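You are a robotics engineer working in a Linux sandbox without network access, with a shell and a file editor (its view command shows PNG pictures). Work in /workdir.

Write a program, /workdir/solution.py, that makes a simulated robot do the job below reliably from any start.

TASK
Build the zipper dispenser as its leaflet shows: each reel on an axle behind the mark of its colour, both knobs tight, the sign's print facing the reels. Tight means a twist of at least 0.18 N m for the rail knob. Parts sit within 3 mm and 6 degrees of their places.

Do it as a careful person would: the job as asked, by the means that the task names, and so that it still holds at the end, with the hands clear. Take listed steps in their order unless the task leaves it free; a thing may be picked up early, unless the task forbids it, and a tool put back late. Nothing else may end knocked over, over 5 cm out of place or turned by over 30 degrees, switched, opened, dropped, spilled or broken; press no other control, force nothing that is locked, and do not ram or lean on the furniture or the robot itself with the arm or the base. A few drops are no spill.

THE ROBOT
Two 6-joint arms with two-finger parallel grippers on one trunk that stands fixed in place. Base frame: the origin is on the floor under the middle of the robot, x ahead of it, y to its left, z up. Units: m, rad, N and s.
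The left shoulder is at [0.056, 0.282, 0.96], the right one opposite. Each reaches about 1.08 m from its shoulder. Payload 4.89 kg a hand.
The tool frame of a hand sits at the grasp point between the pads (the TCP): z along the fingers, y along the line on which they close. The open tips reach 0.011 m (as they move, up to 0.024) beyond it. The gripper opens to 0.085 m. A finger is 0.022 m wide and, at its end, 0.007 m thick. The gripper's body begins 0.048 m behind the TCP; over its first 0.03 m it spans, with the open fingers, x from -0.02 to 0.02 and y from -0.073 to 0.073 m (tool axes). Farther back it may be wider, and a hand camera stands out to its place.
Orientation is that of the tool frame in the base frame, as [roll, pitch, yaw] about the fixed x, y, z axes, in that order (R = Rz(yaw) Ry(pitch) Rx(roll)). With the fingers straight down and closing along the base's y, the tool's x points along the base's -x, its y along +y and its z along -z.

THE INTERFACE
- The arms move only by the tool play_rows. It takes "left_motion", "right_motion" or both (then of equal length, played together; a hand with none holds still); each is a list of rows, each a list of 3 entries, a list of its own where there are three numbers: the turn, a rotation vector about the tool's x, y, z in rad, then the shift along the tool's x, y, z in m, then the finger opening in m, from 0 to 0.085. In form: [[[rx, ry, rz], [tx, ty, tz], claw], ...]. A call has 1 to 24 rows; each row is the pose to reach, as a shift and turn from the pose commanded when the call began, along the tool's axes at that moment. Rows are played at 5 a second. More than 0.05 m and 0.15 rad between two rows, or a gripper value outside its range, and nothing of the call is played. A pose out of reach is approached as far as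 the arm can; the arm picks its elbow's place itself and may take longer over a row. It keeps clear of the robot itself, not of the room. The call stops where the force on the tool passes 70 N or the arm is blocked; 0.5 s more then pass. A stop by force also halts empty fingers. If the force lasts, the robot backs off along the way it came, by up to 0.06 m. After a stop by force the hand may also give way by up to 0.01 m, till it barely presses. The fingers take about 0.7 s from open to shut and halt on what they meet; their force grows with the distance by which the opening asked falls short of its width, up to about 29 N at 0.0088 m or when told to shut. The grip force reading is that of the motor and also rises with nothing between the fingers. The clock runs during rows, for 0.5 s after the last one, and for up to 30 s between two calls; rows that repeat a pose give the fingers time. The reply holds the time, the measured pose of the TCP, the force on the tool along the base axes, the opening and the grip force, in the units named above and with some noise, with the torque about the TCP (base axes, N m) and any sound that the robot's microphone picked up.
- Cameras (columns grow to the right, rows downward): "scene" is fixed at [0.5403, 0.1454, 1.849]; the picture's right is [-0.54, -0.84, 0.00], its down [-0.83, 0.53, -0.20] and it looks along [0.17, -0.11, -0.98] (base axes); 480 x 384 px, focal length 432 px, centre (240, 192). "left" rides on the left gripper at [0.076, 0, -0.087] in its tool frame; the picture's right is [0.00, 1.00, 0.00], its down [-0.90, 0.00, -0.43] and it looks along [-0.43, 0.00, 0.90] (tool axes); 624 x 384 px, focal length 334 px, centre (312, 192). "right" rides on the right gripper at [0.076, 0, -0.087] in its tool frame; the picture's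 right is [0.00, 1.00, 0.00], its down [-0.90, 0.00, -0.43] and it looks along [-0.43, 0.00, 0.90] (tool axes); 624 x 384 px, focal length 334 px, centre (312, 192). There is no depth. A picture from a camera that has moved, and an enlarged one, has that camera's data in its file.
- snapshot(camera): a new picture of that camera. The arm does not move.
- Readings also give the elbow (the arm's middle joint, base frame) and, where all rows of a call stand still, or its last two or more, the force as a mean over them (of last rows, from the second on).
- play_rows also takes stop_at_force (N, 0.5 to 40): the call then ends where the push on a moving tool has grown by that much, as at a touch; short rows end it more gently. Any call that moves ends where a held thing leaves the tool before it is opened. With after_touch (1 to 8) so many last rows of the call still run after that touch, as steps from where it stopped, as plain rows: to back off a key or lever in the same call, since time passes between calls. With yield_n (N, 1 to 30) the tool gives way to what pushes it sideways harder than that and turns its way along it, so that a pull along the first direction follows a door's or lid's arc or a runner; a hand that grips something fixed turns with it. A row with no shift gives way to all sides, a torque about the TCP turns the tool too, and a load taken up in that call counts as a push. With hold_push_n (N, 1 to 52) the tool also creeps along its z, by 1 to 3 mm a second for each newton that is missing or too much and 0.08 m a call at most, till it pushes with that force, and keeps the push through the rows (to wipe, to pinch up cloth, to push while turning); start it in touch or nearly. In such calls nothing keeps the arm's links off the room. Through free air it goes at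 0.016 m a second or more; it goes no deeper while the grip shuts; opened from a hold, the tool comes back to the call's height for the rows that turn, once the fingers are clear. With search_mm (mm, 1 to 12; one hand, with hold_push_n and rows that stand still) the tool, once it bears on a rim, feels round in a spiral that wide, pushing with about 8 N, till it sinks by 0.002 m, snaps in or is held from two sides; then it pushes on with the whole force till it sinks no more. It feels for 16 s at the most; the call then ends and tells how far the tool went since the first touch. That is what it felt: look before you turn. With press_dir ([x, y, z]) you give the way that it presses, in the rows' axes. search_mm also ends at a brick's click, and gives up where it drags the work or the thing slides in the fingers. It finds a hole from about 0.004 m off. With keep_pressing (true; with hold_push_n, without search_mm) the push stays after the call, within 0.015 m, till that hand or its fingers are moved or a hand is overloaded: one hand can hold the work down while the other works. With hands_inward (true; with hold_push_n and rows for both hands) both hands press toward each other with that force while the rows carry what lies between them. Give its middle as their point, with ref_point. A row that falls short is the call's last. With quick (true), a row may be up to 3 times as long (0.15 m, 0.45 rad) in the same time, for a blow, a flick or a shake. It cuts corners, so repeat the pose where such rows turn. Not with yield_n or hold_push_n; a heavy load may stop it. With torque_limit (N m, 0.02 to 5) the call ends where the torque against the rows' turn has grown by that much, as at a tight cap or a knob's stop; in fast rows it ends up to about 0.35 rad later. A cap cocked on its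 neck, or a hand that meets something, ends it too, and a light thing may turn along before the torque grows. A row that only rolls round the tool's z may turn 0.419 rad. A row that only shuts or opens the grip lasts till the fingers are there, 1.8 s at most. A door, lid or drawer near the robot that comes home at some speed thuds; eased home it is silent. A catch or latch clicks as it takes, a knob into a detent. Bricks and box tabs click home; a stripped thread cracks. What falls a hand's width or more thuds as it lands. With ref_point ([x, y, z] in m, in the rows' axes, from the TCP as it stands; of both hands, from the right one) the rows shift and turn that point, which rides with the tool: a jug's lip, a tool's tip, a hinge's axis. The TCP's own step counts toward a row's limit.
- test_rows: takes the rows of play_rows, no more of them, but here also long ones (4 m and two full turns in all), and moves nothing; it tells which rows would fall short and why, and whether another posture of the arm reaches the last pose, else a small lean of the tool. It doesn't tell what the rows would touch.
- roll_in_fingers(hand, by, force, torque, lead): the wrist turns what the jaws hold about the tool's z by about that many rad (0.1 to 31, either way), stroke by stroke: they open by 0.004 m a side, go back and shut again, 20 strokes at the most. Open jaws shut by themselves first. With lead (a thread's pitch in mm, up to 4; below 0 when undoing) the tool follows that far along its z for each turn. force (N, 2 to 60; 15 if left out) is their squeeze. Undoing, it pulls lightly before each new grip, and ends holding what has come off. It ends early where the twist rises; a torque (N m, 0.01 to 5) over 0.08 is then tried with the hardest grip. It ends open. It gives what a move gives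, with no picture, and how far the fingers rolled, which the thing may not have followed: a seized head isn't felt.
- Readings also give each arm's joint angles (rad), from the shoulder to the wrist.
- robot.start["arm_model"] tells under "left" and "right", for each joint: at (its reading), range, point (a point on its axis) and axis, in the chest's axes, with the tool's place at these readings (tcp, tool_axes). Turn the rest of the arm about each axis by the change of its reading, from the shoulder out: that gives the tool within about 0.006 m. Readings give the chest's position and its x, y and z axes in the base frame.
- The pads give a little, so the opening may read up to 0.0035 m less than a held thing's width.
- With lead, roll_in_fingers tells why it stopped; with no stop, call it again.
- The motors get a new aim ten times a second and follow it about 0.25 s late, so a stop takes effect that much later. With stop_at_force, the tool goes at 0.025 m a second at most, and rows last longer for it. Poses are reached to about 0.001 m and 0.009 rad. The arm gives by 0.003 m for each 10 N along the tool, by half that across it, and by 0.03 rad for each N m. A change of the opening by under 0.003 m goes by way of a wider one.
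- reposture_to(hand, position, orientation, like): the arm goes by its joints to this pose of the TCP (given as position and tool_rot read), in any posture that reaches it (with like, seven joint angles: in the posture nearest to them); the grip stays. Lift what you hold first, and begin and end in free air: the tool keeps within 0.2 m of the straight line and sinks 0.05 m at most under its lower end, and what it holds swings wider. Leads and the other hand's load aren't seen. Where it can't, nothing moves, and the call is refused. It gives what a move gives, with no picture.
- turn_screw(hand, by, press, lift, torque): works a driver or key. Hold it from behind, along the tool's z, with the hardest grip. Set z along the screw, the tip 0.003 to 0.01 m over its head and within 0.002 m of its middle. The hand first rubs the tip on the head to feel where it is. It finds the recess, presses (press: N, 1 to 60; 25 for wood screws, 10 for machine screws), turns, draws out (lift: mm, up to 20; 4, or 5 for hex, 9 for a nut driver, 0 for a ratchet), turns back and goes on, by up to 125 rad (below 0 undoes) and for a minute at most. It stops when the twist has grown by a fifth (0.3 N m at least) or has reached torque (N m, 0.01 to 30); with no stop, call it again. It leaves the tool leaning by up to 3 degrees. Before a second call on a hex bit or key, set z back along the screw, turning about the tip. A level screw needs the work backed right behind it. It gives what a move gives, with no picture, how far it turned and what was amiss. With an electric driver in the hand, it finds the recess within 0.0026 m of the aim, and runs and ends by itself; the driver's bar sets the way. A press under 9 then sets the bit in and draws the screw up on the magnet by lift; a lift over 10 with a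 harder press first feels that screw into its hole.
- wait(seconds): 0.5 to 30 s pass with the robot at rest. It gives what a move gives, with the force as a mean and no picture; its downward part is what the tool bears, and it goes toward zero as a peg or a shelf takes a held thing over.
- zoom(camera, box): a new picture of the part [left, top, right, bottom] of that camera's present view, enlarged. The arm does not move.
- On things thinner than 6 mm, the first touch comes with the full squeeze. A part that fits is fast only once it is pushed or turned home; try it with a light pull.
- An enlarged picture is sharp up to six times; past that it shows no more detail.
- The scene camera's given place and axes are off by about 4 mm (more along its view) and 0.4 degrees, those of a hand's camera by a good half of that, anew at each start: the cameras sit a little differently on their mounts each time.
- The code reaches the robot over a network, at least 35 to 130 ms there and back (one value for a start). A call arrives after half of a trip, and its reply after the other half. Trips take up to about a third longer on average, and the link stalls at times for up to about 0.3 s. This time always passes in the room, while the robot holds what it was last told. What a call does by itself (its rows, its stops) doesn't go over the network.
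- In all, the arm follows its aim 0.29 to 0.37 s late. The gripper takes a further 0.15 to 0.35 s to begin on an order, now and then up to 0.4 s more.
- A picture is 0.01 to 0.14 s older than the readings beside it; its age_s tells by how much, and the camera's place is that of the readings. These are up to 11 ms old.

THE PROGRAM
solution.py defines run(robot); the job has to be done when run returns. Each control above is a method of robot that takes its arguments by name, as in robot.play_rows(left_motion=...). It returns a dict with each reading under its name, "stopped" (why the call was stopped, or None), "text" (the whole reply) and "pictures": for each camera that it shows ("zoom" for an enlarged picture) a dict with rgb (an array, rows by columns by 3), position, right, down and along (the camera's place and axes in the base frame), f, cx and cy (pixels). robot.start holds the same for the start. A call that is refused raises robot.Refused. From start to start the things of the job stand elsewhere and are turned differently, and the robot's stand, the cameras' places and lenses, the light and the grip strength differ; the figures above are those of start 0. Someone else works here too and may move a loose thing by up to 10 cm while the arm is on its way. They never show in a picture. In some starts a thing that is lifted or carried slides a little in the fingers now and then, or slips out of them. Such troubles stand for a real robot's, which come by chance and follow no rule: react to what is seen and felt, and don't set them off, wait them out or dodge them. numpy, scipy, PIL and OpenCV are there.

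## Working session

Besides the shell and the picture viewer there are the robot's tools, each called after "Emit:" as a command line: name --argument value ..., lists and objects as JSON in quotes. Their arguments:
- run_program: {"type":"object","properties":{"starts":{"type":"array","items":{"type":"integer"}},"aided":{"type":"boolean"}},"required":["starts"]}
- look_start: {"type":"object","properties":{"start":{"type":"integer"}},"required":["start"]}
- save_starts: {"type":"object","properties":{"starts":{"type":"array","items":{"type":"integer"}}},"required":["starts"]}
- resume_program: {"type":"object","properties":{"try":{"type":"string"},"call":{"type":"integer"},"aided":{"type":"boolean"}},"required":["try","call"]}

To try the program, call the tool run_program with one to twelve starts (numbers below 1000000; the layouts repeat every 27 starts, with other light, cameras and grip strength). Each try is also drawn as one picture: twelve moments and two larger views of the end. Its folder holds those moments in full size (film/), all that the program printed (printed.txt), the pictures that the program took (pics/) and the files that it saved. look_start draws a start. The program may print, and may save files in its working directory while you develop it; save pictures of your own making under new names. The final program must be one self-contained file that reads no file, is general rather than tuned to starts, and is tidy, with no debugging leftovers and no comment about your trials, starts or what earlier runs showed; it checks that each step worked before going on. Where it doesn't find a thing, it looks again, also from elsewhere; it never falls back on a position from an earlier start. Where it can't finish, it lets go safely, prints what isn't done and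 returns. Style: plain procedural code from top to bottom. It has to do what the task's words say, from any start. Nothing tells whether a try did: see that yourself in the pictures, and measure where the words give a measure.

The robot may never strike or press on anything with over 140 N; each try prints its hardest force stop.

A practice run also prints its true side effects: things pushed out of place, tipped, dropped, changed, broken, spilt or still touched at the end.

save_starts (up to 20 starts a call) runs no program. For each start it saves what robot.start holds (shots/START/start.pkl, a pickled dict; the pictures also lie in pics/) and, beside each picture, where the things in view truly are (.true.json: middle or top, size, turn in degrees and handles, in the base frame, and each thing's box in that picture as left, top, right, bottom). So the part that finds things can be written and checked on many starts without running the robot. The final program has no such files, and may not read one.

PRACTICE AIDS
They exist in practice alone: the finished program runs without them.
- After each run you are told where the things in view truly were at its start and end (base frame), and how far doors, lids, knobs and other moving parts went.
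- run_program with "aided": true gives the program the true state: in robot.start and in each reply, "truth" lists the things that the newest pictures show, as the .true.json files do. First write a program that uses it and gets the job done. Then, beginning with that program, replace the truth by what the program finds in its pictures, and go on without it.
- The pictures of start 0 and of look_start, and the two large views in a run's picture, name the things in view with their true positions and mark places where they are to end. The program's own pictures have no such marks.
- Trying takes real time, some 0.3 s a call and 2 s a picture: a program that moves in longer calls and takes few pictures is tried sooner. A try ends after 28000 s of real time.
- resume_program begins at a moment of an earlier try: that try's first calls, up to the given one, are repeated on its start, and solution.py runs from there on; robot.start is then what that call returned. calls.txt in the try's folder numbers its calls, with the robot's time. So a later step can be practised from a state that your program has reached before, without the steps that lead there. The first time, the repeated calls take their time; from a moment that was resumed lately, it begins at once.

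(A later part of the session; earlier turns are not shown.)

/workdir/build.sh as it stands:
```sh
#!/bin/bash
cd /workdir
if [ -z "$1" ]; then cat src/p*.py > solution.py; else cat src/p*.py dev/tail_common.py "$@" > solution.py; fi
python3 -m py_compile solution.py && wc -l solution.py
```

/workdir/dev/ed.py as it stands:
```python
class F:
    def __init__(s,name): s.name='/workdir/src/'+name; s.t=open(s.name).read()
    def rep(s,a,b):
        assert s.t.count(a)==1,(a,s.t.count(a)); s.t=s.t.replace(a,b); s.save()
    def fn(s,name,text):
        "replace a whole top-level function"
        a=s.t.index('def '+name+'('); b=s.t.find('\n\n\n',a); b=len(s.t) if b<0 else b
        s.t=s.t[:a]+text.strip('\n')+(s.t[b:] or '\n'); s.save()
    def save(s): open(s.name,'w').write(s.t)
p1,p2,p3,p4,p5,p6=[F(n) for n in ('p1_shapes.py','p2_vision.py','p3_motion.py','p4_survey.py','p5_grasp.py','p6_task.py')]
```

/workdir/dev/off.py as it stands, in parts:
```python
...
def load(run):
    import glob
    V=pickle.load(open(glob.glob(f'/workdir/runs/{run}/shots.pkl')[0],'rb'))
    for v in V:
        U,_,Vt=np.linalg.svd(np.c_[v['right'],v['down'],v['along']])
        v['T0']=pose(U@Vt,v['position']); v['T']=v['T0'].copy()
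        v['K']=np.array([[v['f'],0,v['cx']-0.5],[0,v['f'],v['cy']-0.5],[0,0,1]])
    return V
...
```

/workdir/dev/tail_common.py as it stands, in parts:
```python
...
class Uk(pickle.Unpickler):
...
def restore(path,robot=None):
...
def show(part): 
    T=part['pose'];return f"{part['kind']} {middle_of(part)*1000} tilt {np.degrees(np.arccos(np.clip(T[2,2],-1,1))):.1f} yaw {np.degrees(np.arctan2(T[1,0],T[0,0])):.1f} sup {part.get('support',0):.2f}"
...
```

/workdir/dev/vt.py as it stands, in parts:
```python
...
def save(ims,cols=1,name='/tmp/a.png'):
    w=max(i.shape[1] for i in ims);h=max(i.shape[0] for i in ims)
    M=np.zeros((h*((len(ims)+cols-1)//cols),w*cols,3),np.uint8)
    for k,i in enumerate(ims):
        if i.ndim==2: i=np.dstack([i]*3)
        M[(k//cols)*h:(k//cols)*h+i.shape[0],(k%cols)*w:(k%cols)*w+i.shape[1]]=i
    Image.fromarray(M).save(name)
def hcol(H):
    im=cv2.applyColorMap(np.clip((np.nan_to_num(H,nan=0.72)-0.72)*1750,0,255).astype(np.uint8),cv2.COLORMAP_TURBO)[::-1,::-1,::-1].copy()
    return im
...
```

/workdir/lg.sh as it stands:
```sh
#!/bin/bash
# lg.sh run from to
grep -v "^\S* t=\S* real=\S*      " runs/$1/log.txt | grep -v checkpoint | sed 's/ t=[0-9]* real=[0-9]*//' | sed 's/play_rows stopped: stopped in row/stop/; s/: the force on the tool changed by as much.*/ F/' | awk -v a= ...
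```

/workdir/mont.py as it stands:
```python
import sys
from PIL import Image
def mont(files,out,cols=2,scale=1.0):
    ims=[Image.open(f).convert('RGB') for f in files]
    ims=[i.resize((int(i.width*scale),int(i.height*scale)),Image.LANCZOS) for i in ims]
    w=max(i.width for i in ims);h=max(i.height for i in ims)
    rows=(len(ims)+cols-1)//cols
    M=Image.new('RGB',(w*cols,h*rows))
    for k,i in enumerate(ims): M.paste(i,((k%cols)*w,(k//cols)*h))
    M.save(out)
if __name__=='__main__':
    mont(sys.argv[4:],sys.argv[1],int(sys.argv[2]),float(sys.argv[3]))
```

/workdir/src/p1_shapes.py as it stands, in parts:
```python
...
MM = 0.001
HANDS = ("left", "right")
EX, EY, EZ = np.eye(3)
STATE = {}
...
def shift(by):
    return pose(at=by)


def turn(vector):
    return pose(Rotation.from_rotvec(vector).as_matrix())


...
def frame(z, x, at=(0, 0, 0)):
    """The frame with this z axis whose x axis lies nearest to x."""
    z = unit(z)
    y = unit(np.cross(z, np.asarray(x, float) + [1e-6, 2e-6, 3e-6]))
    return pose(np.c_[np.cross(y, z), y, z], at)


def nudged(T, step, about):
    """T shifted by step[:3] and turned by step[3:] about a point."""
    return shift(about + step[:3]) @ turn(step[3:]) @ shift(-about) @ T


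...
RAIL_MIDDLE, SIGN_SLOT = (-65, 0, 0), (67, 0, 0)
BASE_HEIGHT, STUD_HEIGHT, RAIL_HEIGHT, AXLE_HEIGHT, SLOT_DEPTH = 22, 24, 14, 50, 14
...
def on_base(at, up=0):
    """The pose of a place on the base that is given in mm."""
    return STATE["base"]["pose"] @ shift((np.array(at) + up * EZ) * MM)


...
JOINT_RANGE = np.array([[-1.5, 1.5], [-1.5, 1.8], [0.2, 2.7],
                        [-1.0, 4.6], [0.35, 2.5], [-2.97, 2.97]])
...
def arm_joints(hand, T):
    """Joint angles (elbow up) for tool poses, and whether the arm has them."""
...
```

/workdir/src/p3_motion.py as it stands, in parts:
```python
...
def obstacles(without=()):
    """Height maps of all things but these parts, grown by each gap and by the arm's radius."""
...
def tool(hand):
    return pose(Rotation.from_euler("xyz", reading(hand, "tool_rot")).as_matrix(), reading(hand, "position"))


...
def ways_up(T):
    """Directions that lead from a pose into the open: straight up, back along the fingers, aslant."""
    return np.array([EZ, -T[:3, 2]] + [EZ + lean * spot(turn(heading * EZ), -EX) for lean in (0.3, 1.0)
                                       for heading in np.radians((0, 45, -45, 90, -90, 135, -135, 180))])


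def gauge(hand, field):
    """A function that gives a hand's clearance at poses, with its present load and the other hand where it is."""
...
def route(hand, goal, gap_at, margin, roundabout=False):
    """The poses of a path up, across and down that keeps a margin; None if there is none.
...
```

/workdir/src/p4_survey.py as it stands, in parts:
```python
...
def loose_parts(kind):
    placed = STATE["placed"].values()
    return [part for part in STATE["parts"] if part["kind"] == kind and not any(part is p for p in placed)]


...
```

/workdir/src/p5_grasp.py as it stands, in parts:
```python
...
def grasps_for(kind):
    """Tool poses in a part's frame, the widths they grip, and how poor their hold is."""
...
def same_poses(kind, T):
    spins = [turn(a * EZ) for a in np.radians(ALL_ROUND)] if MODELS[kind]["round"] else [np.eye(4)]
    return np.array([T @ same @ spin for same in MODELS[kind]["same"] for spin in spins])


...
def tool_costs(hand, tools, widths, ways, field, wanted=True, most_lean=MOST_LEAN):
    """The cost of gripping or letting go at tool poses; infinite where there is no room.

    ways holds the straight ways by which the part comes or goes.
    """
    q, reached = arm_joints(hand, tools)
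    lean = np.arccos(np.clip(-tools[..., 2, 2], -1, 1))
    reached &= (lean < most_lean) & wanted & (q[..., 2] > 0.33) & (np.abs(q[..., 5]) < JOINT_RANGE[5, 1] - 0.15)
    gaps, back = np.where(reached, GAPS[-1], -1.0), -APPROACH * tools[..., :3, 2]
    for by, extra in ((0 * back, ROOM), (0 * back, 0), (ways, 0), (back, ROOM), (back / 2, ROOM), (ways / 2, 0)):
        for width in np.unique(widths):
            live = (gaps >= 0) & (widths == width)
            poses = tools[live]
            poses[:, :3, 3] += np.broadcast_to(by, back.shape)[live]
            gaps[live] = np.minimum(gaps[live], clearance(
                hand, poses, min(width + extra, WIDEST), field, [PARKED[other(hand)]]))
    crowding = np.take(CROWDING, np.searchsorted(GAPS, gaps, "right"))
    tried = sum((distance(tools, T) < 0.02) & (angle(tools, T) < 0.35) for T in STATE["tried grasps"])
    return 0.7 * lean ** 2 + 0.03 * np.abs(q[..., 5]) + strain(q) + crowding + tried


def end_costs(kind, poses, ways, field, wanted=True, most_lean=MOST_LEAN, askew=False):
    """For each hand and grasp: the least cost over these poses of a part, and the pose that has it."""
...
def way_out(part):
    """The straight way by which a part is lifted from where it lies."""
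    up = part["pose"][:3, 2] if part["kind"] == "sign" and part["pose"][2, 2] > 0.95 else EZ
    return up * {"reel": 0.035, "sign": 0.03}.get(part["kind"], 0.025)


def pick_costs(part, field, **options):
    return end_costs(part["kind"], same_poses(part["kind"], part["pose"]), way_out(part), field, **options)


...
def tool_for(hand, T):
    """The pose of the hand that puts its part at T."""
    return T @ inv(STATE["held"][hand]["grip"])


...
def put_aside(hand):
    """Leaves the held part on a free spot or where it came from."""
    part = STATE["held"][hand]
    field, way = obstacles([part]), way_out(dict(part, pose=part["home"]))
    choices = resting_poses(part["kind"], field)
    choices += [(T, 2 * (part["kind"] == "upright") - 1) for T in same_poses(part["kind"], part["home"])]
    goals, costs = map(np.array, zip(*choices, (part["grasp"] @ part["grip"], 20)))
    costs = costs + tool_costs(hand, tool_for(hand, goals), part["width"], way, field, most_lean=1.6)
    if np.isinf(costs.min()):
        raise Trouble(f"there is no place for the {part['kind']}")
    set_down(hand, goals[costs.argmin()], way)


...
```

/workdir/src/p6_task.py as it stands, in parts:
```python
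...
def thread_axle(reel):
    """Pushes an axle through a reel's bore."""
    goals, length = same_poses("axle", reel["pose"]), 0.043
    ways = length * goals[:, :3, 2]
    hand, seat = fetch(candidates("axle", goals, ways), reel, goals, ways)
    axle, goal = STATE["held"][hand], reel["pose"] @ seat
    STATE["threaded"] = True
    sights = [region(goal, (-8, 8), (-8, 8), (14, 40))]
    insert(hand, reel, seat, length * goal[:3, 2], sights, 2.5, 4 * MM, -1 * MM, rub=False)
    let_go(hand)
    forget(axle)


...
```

View /tmp/b.png

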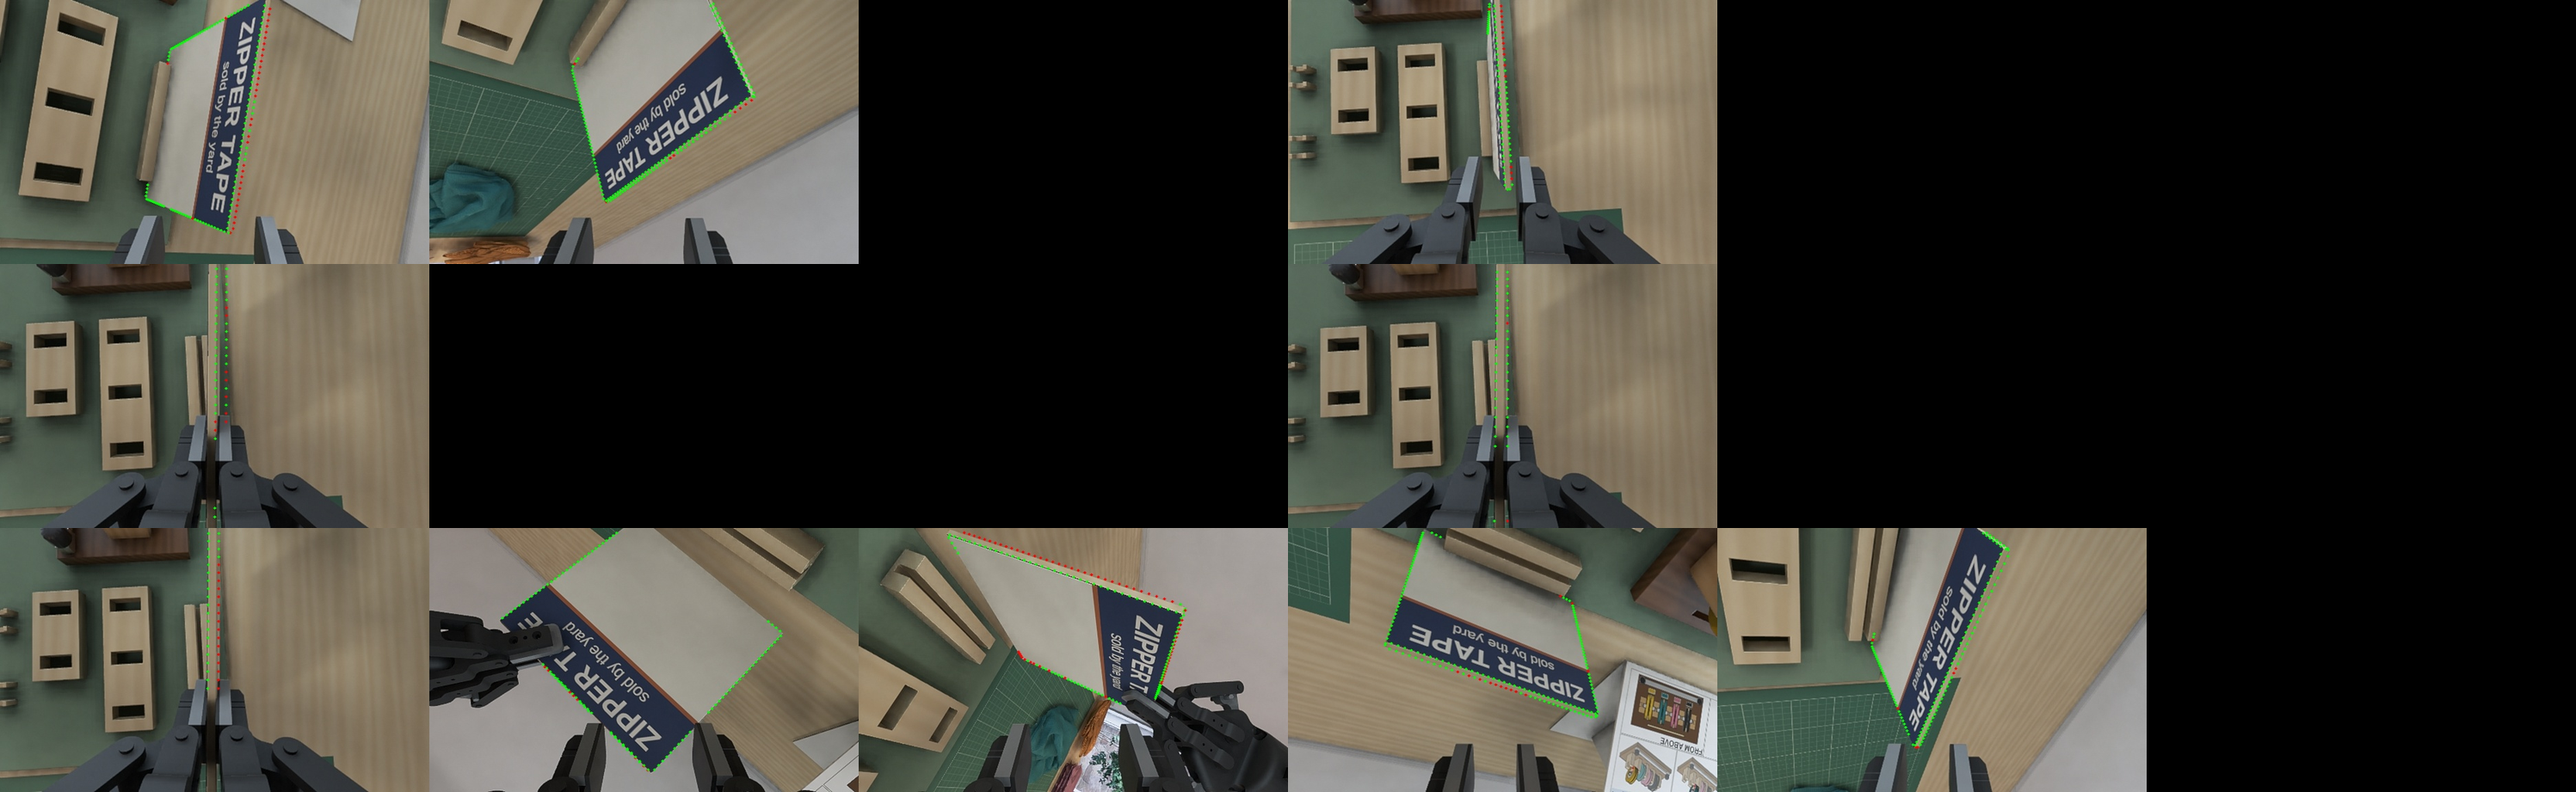

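```bash
cd /workdir && cat > /tmp/t6.py <<'EOF'
exec(open('/workdir/dev/vt.py').read())
is_in_reach=lambda *a:True
np.set_printoptions(precision=3)
restore('/workdir/runs/020_start1/ck_716_sign.pkl')
part=loose_parts('sign')[0];print(show(part),part['pose'][:3,0])
if part['pose'][0,0]<0: part['pose']=part['pose']@turn(np.pi*EZ)
field=obstacles([part]);g,w,own=grasps_for('sign')
goals=on_base(SIGN_SLOT,-SLOT_DEPTH)[None];way=(SLOT_DEPTH+6)*MM*EZ
placing=end_costs('sign',goals,way,field,most_lean=1.45);picking=pick_costs(part,field,most_lean=1.45)
tot=picking[0]+placing[0]+own
for n in np.argsort(tot[1])[:6]:
    T=part['pose']@g[n];print(tot[1,n],picking[0][1,n],placing[0][1,n],own[n],T[:3,2],T[:3,3],arm_joints('right',T)[0],arm_joints('right',shift(0.05*EZ)@T)[0][2])
print('pick only')
for n in np.argsort(picking[0][1]+own)[:6]:
    T=part['pose']@g[n];print(tot[1,n],picking[0][1,n],placing[0][1,n],own[n],T[:3,2],T[:3,3],arm_joints('right',T)[0],arm_joints('right',shift(0.05*EZ)@T)[0][2])
Uk.memo_.clear();restore('/workdir/runs/020_start1/ck_729_clear_hands.pkl')
part=STATE['held']['right'];T=tool('right');print(T,arm_joints('right',T)[0],show(part))
field=obstacles([part]);gap=gauge('right',field)
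print(gap(T))
for h in (0.015,0.03,0.05,0.08,0.12): print(h,gap(np.array([shift(h*w)@T for w in ways_up(T)]))*1000//1)
save([hcol(field[0])[60:260,380:620]])
EOF
python3 /tmp/t6.py; python3 - <<'EOF'
import json,glob
for f in sorted(glob.glob('/workdir/shots/*/pics/*scene*.true.json')):
    d=json.load(open(f)); d=d if isinstance(d,list) else d.get('things',d)
    print(f.split('/')[3],[(t.get('middle') or t.get('top')) for t in d if 'sign' in t.get('name','')])
EOF
```

```text
sign [ 943.226 -297.109  828.952] tilt 3.1 yaw -0.1 sup 0.76 [ 0.999 -0.001 -0.054]
inf inf inf 0.717592107797924 [-0.047 -0.504 -0.863] [ 0.947 -0.349  0.902] [0.065 1.376 0.    1.283 2.094 1.647] 0.0
inf inf inf 1.5372073500698173 [-0.047 -0.504 -0.863] [ 0.947 -0.349  0.902] [ 0.065  1.376  0.     1.283  2.094 -1.494] 0.0
inf inf inf 0.7492824885642342 [-0.051 -0.346 -0.937] [ 0.947 -0.352  0.903] [0.02  1.355 0.    1.293 1.923 1.594] 0.0
inf inf inf 1.5183101470323335 [-0.051 -0.346 -0.937] [ 0.947 -0.352  0.903] [ 0.02   1.355  0.     1.293  1.923 -1.548] 0.0
inf inf inf 0.7720825793052368 [-0.053 -0.178 -0.983] [ 0.947 -0.354  0.904] [-0.028  1.341  0.     1.292  1.751  1.544] 0.0
inf inf inf 1.4671561377137623 [-0.053 -0.178 -0.983] [ 0.947 -0.354  0.904] [-0.028  1.341  0.     1.292  1.751 -1.598] 0.0
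pick only
inf inf inf 0.717592107797924 [-0.047 -0.504 -0.863] [ 0.947 -0.349  0.902] [0.065 1.376 0.    1.283 2.094 1.647] 0.0
inf inf inf 1.5372073500698173 [-0.047 -0.504 -0.863] [ 0.947 -0.349  0.902] [ 0.065  1.376  0.     1.283  2.094 -1.494] 0.0
inf inf inf 0.7492824885642342 [-0.051 -0.346 -0.937] [ 0.947 -0.352  0.903] [0.02  1.355 0.    1.293 1.923 1.594] 0.0
inf inf inf 1.5183101470323335 [-0.051 -0.346 -0.937] [ 0.947 -0.352  0.903] [ 0.02   1.355  0.     1.293  1.923 -1.548] 0.0
inf inf inf 0.7720825793052368 [-0.053 -0.178 -0.983] [ 0.947 -0.354  0.904] [-0.028  1.341  0.     1.292  1.751  1.544] 0.0
inf inf inf 1.4671561377137623 [-0.053 -0.178 -0.983] [ 0.947 -0.354  0.904] [-0.028  1.341  0.     1.292  1.751 -1.598] 0.0
[[ 0.053  0.998  0.034  0.954]
 [ 0.869 -0.063  0.491 -0.345]
 [ 0.493  0.003 -0.87   0.93 ]
 [ 0.     0.     0.     1.   ]] [-0.201  1.136  0.411  1.472  1.061  1.412] sign [ 962.56  -298.31   856.199] tilt 1.4 yaw -4.8 sup 0.80
0.015
0.015 [   15.    15.    15.    15.    15.    15.    15.    15.    15.    15.    15.    15.    15.    15.    15. -3000. -3000. -3000.]
0.03 [   15.    15.    15.    15.    15.    15.    15. -3000. -3000. -3000.    15.    15.    15.    15.    15. -3000. -3000. -3000.]
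0.05 [-3000.    15.    15.    15.    15. -3000.    15. -3000. -3000. -3000.    15.    15.    15. -3000.    15. -3000. -3000. -3000.]
0.08 [-3000. -3000.    15.    15.    15. -3000. -3000. -3000. -3000. -3000.    15.    15.    15. -3000. -3000. -3000. -3000. -3000.]
0.12 [-3000. -3000.    15. -3000.    15. -3000. -3000. -3000. -3000. -3000.    15.    15.    15. -3000. -3000. -3000. -3000. -3000.]
0 [None]
1 [None]
10 [None]
11 [None]
2 [None]
3 [None]
4 [None]
5 [None]
6 [None]
7 [None]
8 [None]
9 [None]
```

```bash
cd /workdir && cat > /tmp/t7.py <<'EOF'
exec(open('/workdir/dev/vt.py').read())
is_in_reach=lambda *a:True
np.set_printoptions(precision=3)
Uk.memo_.clear();restore('/workdir/runs/020_start1/ck_729_clear_hands.pkl')
hand='right';part=STATE['held'][hand];T=tool(hand)
field=obstacles([part]);gap=gauge(hand,field);side=1
goal=on_base(SIGN_SLOT,-SLOT_DEPTH)
tipped = nudged(np.eye(4), np.array([0, 0, 0, -0.09 * side, 0, 0]), np.array([0, 0.08 * side, 0.008]))
entry = shift((0, -0.005 * side, 0.006)) @ tipped
for extra in (0.015,0.008,0.002):
    H=tool_for(hand,shift((0.014+extra)*EZ)@goal@entry)
    print(extra,H[:3,3],gap(H),arm_joints(hand,H)[0])
    for h in (0.015,0.03,0.05,0.08,0.12): print('  ',h,(gap(np.array([shift(h*w)@H for w in ways_up(H)]))*1000//1).clip(-3,99))
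    for m,r in itertools.product((0.01,0.004),(False,True)):
        t=time.time();p=route(hand,H,gap,m,r);print('   route',m,r,p and len(p),round(time.time()-t,1))
EOF
python3 /tmp/t7.py; python3 - <<'EOF'
import json,glob
for f in sorted(glob.glob('/workdir/shots/*/pics/*scene*.true.json')):
    d=json.load(open(f)); d=d if isinstance(d,list) else d.get('things',d)
    print(f.split('/')[3],[{k:v for k,v in t.items() if 'midd' in k or 'top' in k} for t in d if 'sign' in t.get('name','') or 'base' in t.get('name','')])
EOF
```

```text
0.015 [ 0.917 -0.067  0.952] -3.0 [0.135 1.312 0.    1.342 1.14  1.698]
   0.015 [-3. -3. -3. -3. -3. -3. -3. -3. -3. -3. -3. -3. -3. -3. -3. -3. -3. -3.]
   0.03 [-3. -3. -3. -3. -3. -3. -3. -3. -3. -3. -3. -3. -3. -3. -3. -3. -3. -3.]
   0.05 [-3. -3. -3. -3. -3. -3. -3. -3. -3. -3. -3. -3. -3. -3. -3. -3. -3. -3.]
   0.08 [-3. -3. -3. -3. -3. -3. -3. -3. -3. -3. 10. 10. 15. -3. -3. -3. -3. -3.]
   0.12 [-3. -3. -3. -3. -3. -3. -3. -3. -3. -3. 15. 15. 15. -3. -3. -3. -3. -3.]
   route 0.01 False None 0.0
   route 0.01 True None 0.0
   route 0.004 False None 0.0
   route 0.004 True None 0.0
0.008 [ 0.917 -0.067  0.945] -3.0 [0.135 1.264 0.119 1.412 1.14  1.698]
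   0.015 [-3. -3. -3. -3. -3. -3. -3. -3. -3. -3. -3. -3. -3. -3. -3. -3. -3. -3.]
   0.03 [-3. -3. -3. -3. -3. -3. -3. -3. -3. -3. -3. -3. -3. -3. -3. -3. -3. -3.]
   0.05 [-3. -3. -3. -3. -3. -3. -3. -3. -3. -3. -3. -3. -3. -3. -3. -3. -3. -3.]
   0.08 [-3. -3. -3. -3. -3. -3. -3. -3. -3. -3.  4.  2.  7. -3. -3. -3. -3. -3.]
   0.12 [-3. -3. -3. -3. -3. -3. -3. -3. -3. -3. 15. 15. 15. -3. -3. -3. -3. -3.]
   route 0.01 False None 0.0
   route 0.01 True None 0.0
   route 0.004 False None 0.0
   route 0.004 True None 0.0
0.002 [ 0.917 -0.067  0.939] -3.0 [0.135 1.247 0.169 1.445 1.14  1.698]
   0.015 [-3. -3. -3. -3. -3. -3. -3. -3. -3. -3. -3. -3. -3. -3. -3. -3. -3. -3.]
   0.03 [-3. -3. -3. -3. -3. -3. -3. -3. -3. -3. -3. -3. -3. -3. -3. -3. -3. -3.]
   0.05 [-3. -3. -3. -3. -3. -3. -3. -3. -3. -3. -3. -3. -3. -3. -3. -3. -3. -3.]
   0.08 [-3. -3. -3. -3. -3. -3. -3. -3. -3. -3.  2. -3.  0. -3. -3. -3. -3. -3.]
   0.12 [-3. -3. -3. -3. -3. -3. -3. -3. -3. -3. 15. 15. 15. -3. -3. -3. -3. -3.]
   route 0.01 False None 0.0
   route 0.01 True None 0.0
   route 0.004 False None 0.0
   route 0.004 True None 0.0
0 [{'foot_top_z': [0.753, 0.903]}]
1 [{'foot_top_z': [0.753, 0.903]}]
10 [{'foot_top_z': [0.753, 0.903]}]
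11 [{'foot_top_z': [0.753, 0.903]}]
2 [{'foot_top_z': [0.753, 0.903]}]
3 [{'foot_top_z': [0.753, 0.903]}]
4 [{'foot_top_z': [0.753, 0.903]}]
5 [{'foot_top_z': [0.753, 0.903]}]
6 [{'foot_top_z': [0.753, 0.903]}]
7 [{'foot_top_z': [0.753, 0.903]}]
8 [{'foot_top_z': [0.753, 0.903]}]
9 [{'foot_top_z': [0.753, 0.903]}]
```

```bash
cd /workdir && cat > /tmp/t6.py <<'EOF'
exec(open('/workdir/dev/vt.py').read())
is_in_reach=lambda *a:True
np.set_printoptions(precision=2)
restore('/workdir/runs/020_start1/ck_748_sign.pkl')
part=loose_parts('sign')[0];print(show(part),part['pose'][:3,0])
field=obstacles([part]);g,w,own=grasps_for('sign')
goals=on_base(SIGN_SLOT,-SLOT_DEPTH)[None];way=(SLOT_DEPTH+6)*MM*EZ
placing=end_costs('sign',goals,way,field,most_lean=1.45)
lying=shift((0.946,-0.297,0.827))@turn(0.098*EY)@shift(-0.075*EZ)
picking=pick_costs(dict(part,pose=lying),field,most_lean=1.45)
picka=pick_costs(dict(part,pose=lying),field,most_lean=1.45,askew=True)
for h,hand in enumerate(HANDS):
  for a in range(-90,91,10):
    m=np.nonzero(np.abs(np.degrees(np.arctan2(g[:,1,2],-g[:,2,2]))-a)<1)[0]
    if not len(m): continue
    q=arm_joints(hand,shift(0.02*EZ)@goals[0]@g[m])[0]
    n=m[np.argmin((placing[0][h]+own)[m])];T=goals[0]@g[n]
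    if q[:,2].max()>0.2: print(hand,a,'best q2 %.2f'%q[:,2].max(),'cost %.2f'%(placing[0][h,n]+own[n]),'y',(g[n][1,3]*1000).round(),arm_joints(hand,T)[0],'q2 up',arm_joints(hand,shift(0.035*EZ)@T)[0][2].round(2),'pick',picking[0][h,m].min().round(2),picka[0][h,m].min().round(2))
EOF
python3 /tmp/t6.py; python3 - <<'EOF'
import json,glob
for f in sorted(glob.glob('/workdir/shots/*/pics/*scene*.true.json')):
    d=json.load(open(f)); d=d if isinstance(d,list) else d.get('things',d)
    if f.split('/')[3]=='0': print([t for t in d if 'sign' in t.get('name','')], [t['name'] for t in d])
    print(f.split('/')[3],[[v for k,v in t.items() if k in('centre','position','middle','at','pos')] for t in d if 'sign' in t.get('name','') or 'base' in t.get('name','')])
EOF
```

```text
sign [ 961.12 -297.57  823.23] tilt 2.3 yaw -4.7 sup 0.83 [ 1.   -0.08  0.04]
left -80 best q2 0.75 cost inf y 75.0 [ 0.    1.24  0.75  2.    0.17 -1.57] q2 up 0.75 pick inf inf
left -70 best q2 0.74 cost inf y 74.0 [ 0.01  1.2   0.74  1.97  0.35 -1.53] q2 up 0.73 pick inf inf
left -60 best q2 0.69 cost 2.01 y 73.0 [ 0.04  1.16  0.7   1.93  0.52 -1.5 ] q2 up 0.68 pick inf inf
left -50 best q2 0.62 cost 1.73 y 72.0 [ 0.07  1.15  0.64  1.86  0.7  -1.47] q2 up 0.6 pick inf inf
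left -40 best q2 0.51 cost 1.57 y 70.0 [0.1  1.16 0.54 1.78 0.88 1.7 ] q2 up 0.48 pick inf inf
left -30 best q2 0.33 cost 2.08 y 68.0 [0.14 1.2  0.39 1.67 1.05 1.74] q2 up 0.28 pick inf inf
right 20 best q2 0.34 cost 1.81 y -62.0 [0.13 1.18 0.4  1.62 1.22 1.71] q2 up 0.28 pick inf 1.46
right 30 best q2 0.50 cost 1.37 y -48.0 [0.1  1.15 0.49 1.7  1.05 1.69] q2 up 0.41 pick inf 1.51
right 40 best q2 0.61 cost 1.37 y -70.0 [0.04 1.1  0.64 1.77 0.87 1.62] q2 up 0.59 pick inf 1.68
right 50 best q2 0.69 cost 1.59 y -72.0 [ 0.    1.1   0.71  1.81  0.7  -1.57] q2 up 0.67 pick inf 2.0
right 60 best q2 0.74 cost 1.92 y -73.0 [-0.03  1.12  0.76  1.83  0.52 -1.63] q2 up 0.73 pick inf 2.42
right 70 best q2 0.77 cost 2.36 y -74.0 [-0.05  1.15  0.78  1.79  0.35 -1.72] q2 up 0.76 pick inf inf
right 80 best q2 0.76 cost inf y -75.0 [-0.06  1.19  0.76  1.6   0.19  1.22] q2 up 0.75 pick inf inf
[{'name': 'header sign', 'centre': [0.894, -0.197, 0.828], 'size': [0.16, 0.005, 0.15], 'yaw': -90.0, 'tilt': 3, 'foot_top_z': [0.753, 0.903], 'box': [250, 54, 307, 114]}] ['slotted upright', 'slotted upright', 'slotted upright', 'slotted upright', 'slotted upright', 'reel axle', 'black zipper tape reel', 'reel axle', 'pink zipper tape reel', 'reel axle', 'teal zipper tape reel', 'reel axle', 'yellow zipper tape reel', 'guide rail', 'header sign', 'rail knob']
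0 [[[0.894, -0.197, 0.828]]]
1 [[[0.944, -0.297, 0.828]]]
10 [[[0.894, -0.197, 0.828]]]
11 [[[0.894, -0.197, 0.828]]]
2 [[[0.894, -0.197, 0.828]]]
3 [[[0.894, -0.197, 0.828]]]
4 [[[0.894, -0.297, 0.828]]]
5 [[[0.894, -0.197, 0.828]]]
6 [[[0.894, -0.197, 0.828]]]
7 [[[0.897, -0.297, 0.828]]]
8 [[[0.894, -0.197, 0.828]]]
9 [[[0.897, -0.197, 0.828]]]
```

```bash
cd /workdir && cat > /tmp/e.py <<'EOF'
exec(open('/workdir/dev/ed.py').read())
p5.rep('''    q, reached = arm_joints(hand, tools)
    lean = np.arccos(np.clip(-tools[..., 2, 2], -1, 1))
    reached &= (lean < most_lean) & wanted & (q[..., 2] > 0.33) & (np.abs(q[..., 5]) < JOINT_RANGE[5, 1] - 0.15)
''','''    q, reached = arm_joints(hand, tools)
    q[..., 2] = np.minimum(q[..., 2], arm_joints(hand, shift(0.035 * EZ) @ tools)[0][..., 2] + 0.04)
    lean = np.arccos(np.clip(-tools[..., 2, 2], -1, 1))
    reached &= (lean < most_lean) & wanted & (q[..., 2] > 0.3) & (np.abs(q[..., 5]) < JOINT_RANGE[5, 1] - 0.15)
''')
p5.rep('''    choices += [(T, 2 * (part["kind"] == "upright") - 1) for T in same_poses(part["kind"], part["home"])]
''','''    choices += [(T, 2 * (part["kind"] == "upright") - 1) for T in same_poses(part["kind"], part["home"])]
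    if part["kind"] == "sign" and part["home"][2, 2] > 0.95:
        choices.append((frame(EZ, part["home"][:3, 0], part["home"][:3, 3]), -1))
''')
p5.rep('''    field, way = obstacles([part]), way_out(dict(part, pose=part["home"]))
    choices =''','''    field, way = obstacles([part]), way_out(dict(part, pose=part["home"]))
    choices =''')
EOF
python3 /tmp/e.py; python3 /tmp/t6.py | grep right;  ./lg.sh 020_start8 0 9999 200 | grep -B32 -A6 "TROUBLE" | grep -v "refit follow" | head -60
```

```text
right 20 best q2 0.34 cost 2.18 y -62.0 [0.13 1.18 0.4  1.62 1.22 1.71] q2 up 0.28 pick inf 1.63
right 30 best q2 0.50 cost 1.51 y -68.0 [0.08 1.12 0.54 1.7  1.05 1.66] q2 up 0.46 pick inf 1.58
right 40 best q2 0.61 cost 1.40 y -70.0 [0.04 1.1  0.64 1.77 0.87 1.62] q2 up 0.59 pick inf 1.77
right 50 best q2 0.69 cost 1.59 y -72.0 [ 0.    1.1   0.71  1.81  0.7  -1.57] q2 up 0.67 pick inf 2.04
right 60 best q2 0.74 cost 1.92 y -73.0 [-0.03  1.12  0.76  1.83  0.52 -1.63] q2 up 0.73 pick inf 2.44
right 70 best q2 0.77 cost 2.36 y -74.0 [-0.05  1.15  0.78  1.79  0.35 -1.72] q2 up 0.76 pick inf inf
right 80 best q2 0.76 cost inf y -75.0 [-0.06  1.19  0.76  1.6   0.19  1.22] q2 up 0.75 pick inf inf
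[211]  fingers check_grip upright  n 114 sup 0.67 w 50.1 moved [-0.7 -1.   0.3] [-0.1 -0.9 -0. ] off square 0.6 cpu 0
[216]  fingers take_aim upright  n 246 sup 0.75 w 50.1 moved [-0.5 -1.  -0.6] [-0.4 -0.6  0.2] off square 0.7 l 0.77 [ 0.   1.2 -0.3] r 0.89 [-0.2  1.1  0.9] cpu 1
[219]   push left 0.4 [0.2 0.  1.8] [ 40. -60. -10.]
[220]   push left 0.3 [-1.6  0.5 12.8] [110. -50.  40.]
[222]   let go left
[224]  refit is_seated upright sup 0.86 moved [ 0.2  0.5 -0.1] [ 1.   0.  -0.4] l 0.84 [-0.3  1.   0. ] r 0.89 [-0.3  0.6  0.9]
[224] ===== fit_upright ((11, 0, 0),)
[229] inspect True upright [ 657.9 -299.9  785.9] tilt 0.1 yaw -94.8 sup 0.78 cpu 1.0
[229]   plan_move cost 0.34 cpu 1
[229] plan right cost 0.34 w 50  z pick [ 34.3  -2.8 -93.9] z place [ -0.   34.2 -94. ] tcp in part [-0.  -2.5 53. ] to [813.4  72.1 771.7] skew 0
[232]  refit take_hold upright sup 0.82 moved [ 0.1 -0.1  1.3] [-0.   0.4  0.2]
[235]  picked, width 50.2 force [-0.2  0.5  0. ]
[237]  fingers check_grip upright  n 121 sup 0.81 w 50.2 moved [-0.2 -0.1 -0.1] [-0.   0.3  0. ] off square 0.1 cpu 0
[240]  fingers check_grip upright  n 122 sup 0.73 w 50.2 moved [-0.7 -0.  -0.5] [0.1 0.7 0. ] off square 0.5 cpu 0
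[245]  fingers take_aim upright  n 252 sup 0.73 w 50.2 moved [-0.6  0.2 -1. ] [ 0.1 -0.3 -0. ] off square 0.6 r 0.88 [-0.  -0.6 -0.2] l 0.81 [-1.2  0.7  0.5] cpu 1
[248]   push left 0.5 [-0.6  0.4  0.9] [ 30. -30.  10.]
[249]   push left 0.5 [-2.7 -1.  12.2] [-130.   90.  -20.]
[251]   let go right
[253]  refit is_seated upright sup 0.77 moved [ 0.4 -0.  -0.4] [ 0.5  0.2 -0.4] l 0.86 [-0.9  0.3  0. ] r 0.90 [ 0.1 -0.5 -0.2]
[253] ===== fit_upright ((11, -56, 0),)
[258] inspect True upright [ 890.6 -315.8  786.3] tilt 0.1 yaw 179.5 sup 0.80 cpu 0.9
[258]   plan_move cost 0.33 cpu 0
[258] plan right cost 0.33 w 50  z pick [ -0.   17.5 -98.5] z place [ -0.   17.4 -98.5] tcp in part [-0.   1.3 53.3] to [813.4  16.1 771.7] skew 0
[262]  refit take_hold upright sup 0.76 moved [-0.2 -1.5  0.4] [ 0.1 -0.1  0.2]
[265]  picked, width 50.1 force [0.  0.2 0.1]
[267]  fingers check_grip upright  n 99 sup 0.79 w 50.1 moved [-0.4 -0.3  0. ] [-0.   0.2 -0. ] off square 0.3 cpu 0
[270]  fingers check_grip upright  n 117 sup 0.85 w 50.1 moved [-0.2 -0.2 -0.2] [-0.   0.4  0. ] off square 0.5 cpu 0
[273]   wander left 5 margin 10 cpu 0.6
[274] TROUBLE the left arm stopped on its way: out of reach
[274] ===== clear_hands ()
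[277]  fingers check_grip upright  n 118 sup 0.76 w 50.1 moved [-0.3  0.2 -0.1] [-0.   0.2 -0.1] off square 0.3 cpu 0
[281]     stop 8 (right hand) F
[281]   push left 0.2 [-0.3  0.8  0.6] [20. 20.  0.]
[283]   let go right
[285] ===== clear_hands ()
--
[575]     stop 13 (right hand) F
[575]   push left 5.0 [ 0.8 -0.2  1. ] [-40. -40.  10.]
[576]     stop 3 (right hand): it sank and bears again, or is held from two sides; the commanded pose is now t
[580]     roll_in_fingers stopped: the twist at the wrist rose to the torque asked for
[582]   let go right
[584]  refit is_seated knob sup 0.75 moved [-0.   0.1 -0.6] [ 0.  0. -0.] l 0.82 [ 0.  -1.3  0.8] r 0.92 [ 1.3 -1.5 -0.8]
[584] ===== fit_reel ((-42, 84, 0),)
[589] inspect True reel [744.1 297.3 791.4] tilt 89.9 yaw 0.0 sup 0.86 cpu 0.8
[593] inspect True axle [652.2 317.2 767.5] tilt 89.7 yaw 0.0 sup 0.88 cpu 0.7
[593]   plan_move cost 0.50 cpu 0
[593] plan left cost 0.50 w 12  z pick [  0.2 -17.9 -98.4] z place [  0.  -17.5 -98.5] tcp in part [ -0.  -18.8  32.3] to [744.1 297.3 791.4] skew 0
[596]  refit take_hold axle sup 0.82 moved [ 0.8 -0.5  0. ] [-0.  -0.  -0.1]
[599]  picked, width 12.1 force [0.2 0.9 1. ]
[601]  fingers check_grip axle  n 49 sup 0.77 w 12.1 moved [-0.8  0.1 -0.2] [ 0.   0.  -0.2] off square 0.5 cpu 0
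[603]  fingers check_grip axle  n 49 sup 0.81 w 12.1 moved [-0.9  0.1  0.5] [ 0.   0.2 -0.1] off square 0.4 cpu 0
[609]  fingers take_aim axle  n 83 sup 0.82 w 12.1 moved [-1.   0.   1.7] [ 0.  -0.1 -0. ] off square 0.4 l 0.72 [-0.2 -0.1 -0.1] r 0.92 [0.2 0.  0.2] cpu 0
[613]     stop 4 (left hand) F
[613]   push left 9.3 [-0.5  0.8 -1. ] [-10.  20.   0.]
[617]  fingers take_aim axle  n 92 sup 0.86 w 11.5 moved [-0.9  0.  -0.2] [ 0.   0.6 -0. ] off square 0.4 l 0.49 [-0.1 -0.8  0.1] r 0.91 [0.2 0.8 0.2] cpu 0
[620]     stop 12 (left hand) F
[620]   push left 31.2 [0.2 0.8 0.5] [ 10. -10.  20.]
[626]  fingers take_aim axle  n 90 sup 0.83 w 11.9 moved [-0.3 -0.  -0.5] [-0. -0.  0.] off square 0.4 l 0.48 [ 0.1  0.1 -0. ] r 0.91 [1.3 0.  0.3] cpu 0
[629]     stop 10 (left hand) F
[629]   push left 33.0 [-0.4  0.7 -0.3] [ 0.  0. 30.]
```

```bash
cd /workdir && ./lg.sh 020_start8 626 720 200 | grep -v "refit follow" | head -40; cd runs/020_start8; python3 ../../mont.py /tmp/b.png 1 0.9 o0609* o0617* o0626* 2>&1 | tail -1
```

```text
[626]  fingers take_aim axle  n 90 sup 0.83 w 11.9 moved [-0.3 -0.  -0.5] [-0. -0.  0.] off square 0.4 l 0.48 [ 0.1  0.1 -0. ] r 0.91 [1.3 0.  0.3] cpu 0
[629]     stop 10 (left hand) F
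[629]   push left 33.0 [-0.4  0.7 -0.3] [ 0.  0. 30.]
[633]  fingers take_aim axle  n 93 sup 0.79 w 11.6 moved [ 0.4  0.  -0.2] [-0. -0.  0.] off square 0.3 l 0.46 [-0.  -0.2 -0. ] r 0.82 [1.4 0.2 0.5] cpu 0
[636]     stop 11 (left hand) F
[636]   push left 32.7 [ 0.2  1.3 -0.3] [20.  0. 20.]
[637] TROUBLE the axle doesn't go in
[637] ===== clear_hands ()
[642]  fingers check_grip axle  n 47 sup 0.73 w 11.6 moved [-1.1  0.2 -0.9] [ 0.  -0.1 -0. ] off square 0.3 cpu 0
[646]     stop 5 (left hand) F
[646]   push left 1.3 [-0.5  0.4 -0.2] [-10.  30.  30.]
[648]   let go left
[653] inspect True axle [652.3 316.5 767.8] tilt 89.9 yaw -178.7 sup 0.81 cpu 0.7
[653] ===== fit_reel ((-42, 84, 0),)
[658] inspect True reel [740.1 297.2 792. ] tilt 89.7 yaw 1.0 sup 0.81 cpu 0.7
[658]   axle_in None
[662] inspect True axle [652.5 406.4 767.4] tilt 90.1 yaw -0.1 sup 0.80 cpu 0.7
[662]   plan_move cost 0.70 cpu 0
[662] plan left cost 0.70 w 12  z pick [  0.2  17.5 -98.5] z place [-48.9 -18.6 -85.2] tcp in part [ -0.  -18.8  32.3] to [740.1 297.2 792. ] skew 0
[665]  refit take_hold axle sup 0.77 moved [-0.1 -0.4  0.3] [0.  0.  0.1]
[668]  picked, width 11.5 force [-0.8  0.8  0.1]
[670]  fingers check_grip axle  n 51 sup 0.76 w 11.5 moved [-0.  -0.3 -0.2] [-0.  -0.   0.1] off square 0.3 cpu 0
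[673]  fingers check_grip axle  n 51 sup 0.73 w 11.5 moved [0.3 0.1 0.1] [-0.  -0.   0.2] off square 0.4 cpu 0
[678]  fingers take_aim axle  n 93 sup 0.83 w 11.5 moved [0.9 0.2 0.5] [-0.   0.1  0.2] off square 0.4 l 0.70 [ 0.1 -0.4 -0. ] r 0.92 [ 1.9 -0.3  0.4] cpu 0
[682]   push left 0.6 [0.1 0.  0. ] [-10.  10. -10.]
[684]   let go left
[690] inspect True reel [739.9 296.2 792. ] tilt 89.7 yaw 0.3 sup 0.77 cpu 0.9
[690]   axle_in -0.0008714485868508981
[694]   pinch 45.0 48.800000000000004
[695]   pinch 63.7428971737018 64.0
[696]   plan_move cost 0.42 cpu 0
[696] plan left cost 0.42 w 26  z pick [   0.    -0.5 -100. ] z place [  -0.   -0. -100.] tcp in part [47.5 -0.   0. ] to [813.3 155.9 821.7] skew 0
[699]  refit take_hold reel sup 0.87 moved [ 0.4 -0.3 -0.3] [0.3 0.  0. ]
[702]  picked, width 26.4 force [ 0.8 -0.1  0.7]
[704]  fingers check_grip reel  n 115 sup 0.82 w 26.4 moved [-0.2 -0.6 -0. ] [-0.5 -0.   0.3] off square 0.3 cpu 0
[706]  fingers check_grip reel  n 115 sup 0.80 w 26.4 moved [-0.1 -0.6  0.1] [-0.5 -0.   0.2] off square 0.2 cpu 0
[712]  fingers take_aim reel  n 287 sup 0.84 w 26.4 moved [-0.3 -0.8 -0.1] [-0.3 -0.   0.4] off square 0.3 l 0.83 [-0.2  0.3  0.5] r 0.65 [ 1.8 -0.9  1.8] cpu 0
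[715]     stop 22 (left hand) F
[715]   push left -0.6 [-0.1  0.4  1. ] [30. 30. 10.]
[717]   let go left
```

View /tmp/b.png

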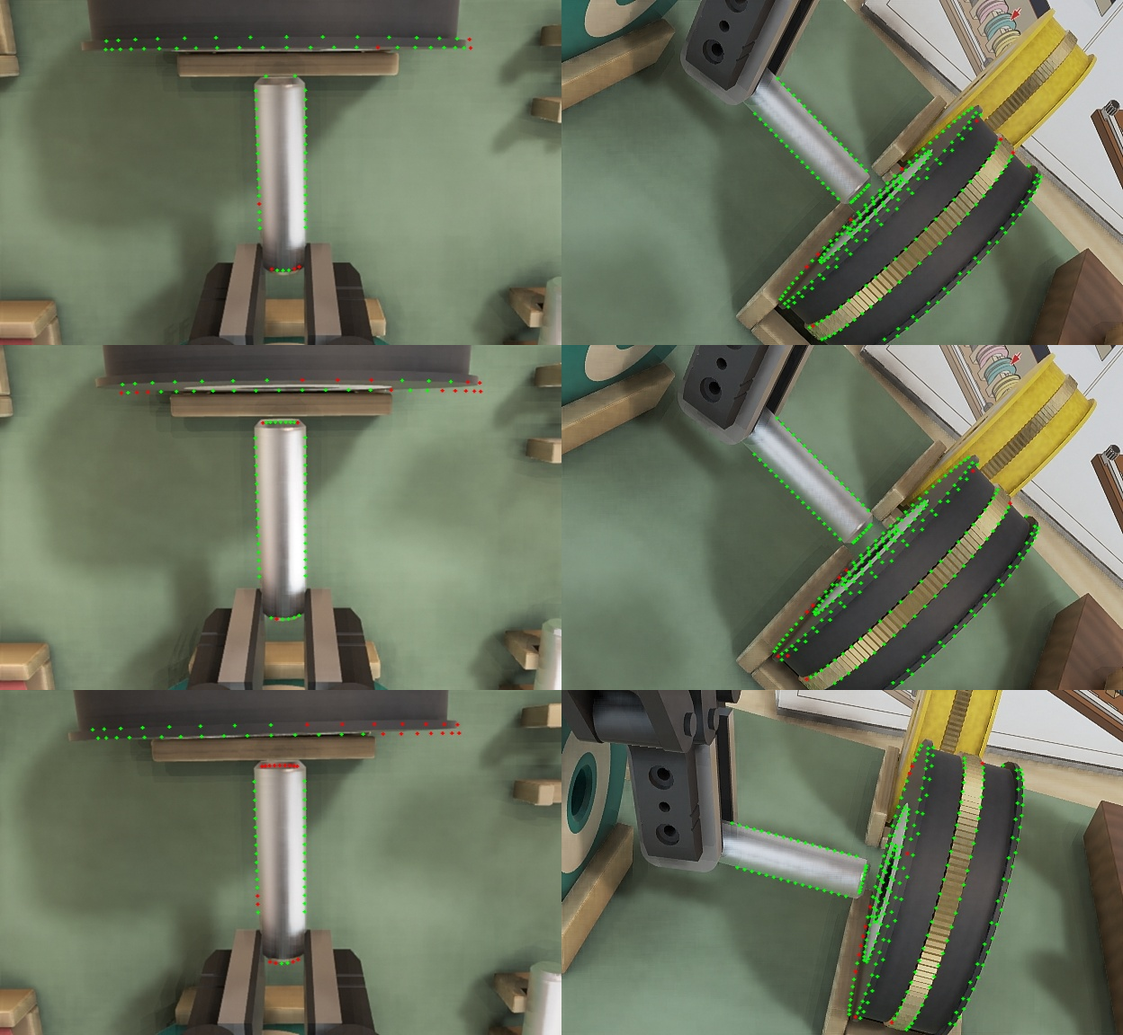

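```bash
cd /workdir && cat > /tmp/e.py <<'EOF'
exec(open('/workdir/dev/ed.py').read())
p6.rep("sights, 2.5, 4 * MM, -1 * MM, rub=False)","sights, 2.5, 10 * MM, -1 * MM, rub=False)")
EOF
python3 /tmp/e.py; python3 dev/lint.py; echo "MOST_TRIES=3" > /tmp/run.py; ./build.sh dev/tail_log.py /tmp/run.py; rm -rf runs/019_start* ; df -h /workdir | tail -1
```

```text
never used {'_'}
long lines []
2540 solution.py
/dev/vda        252G  6.4G   75G   8% /
```

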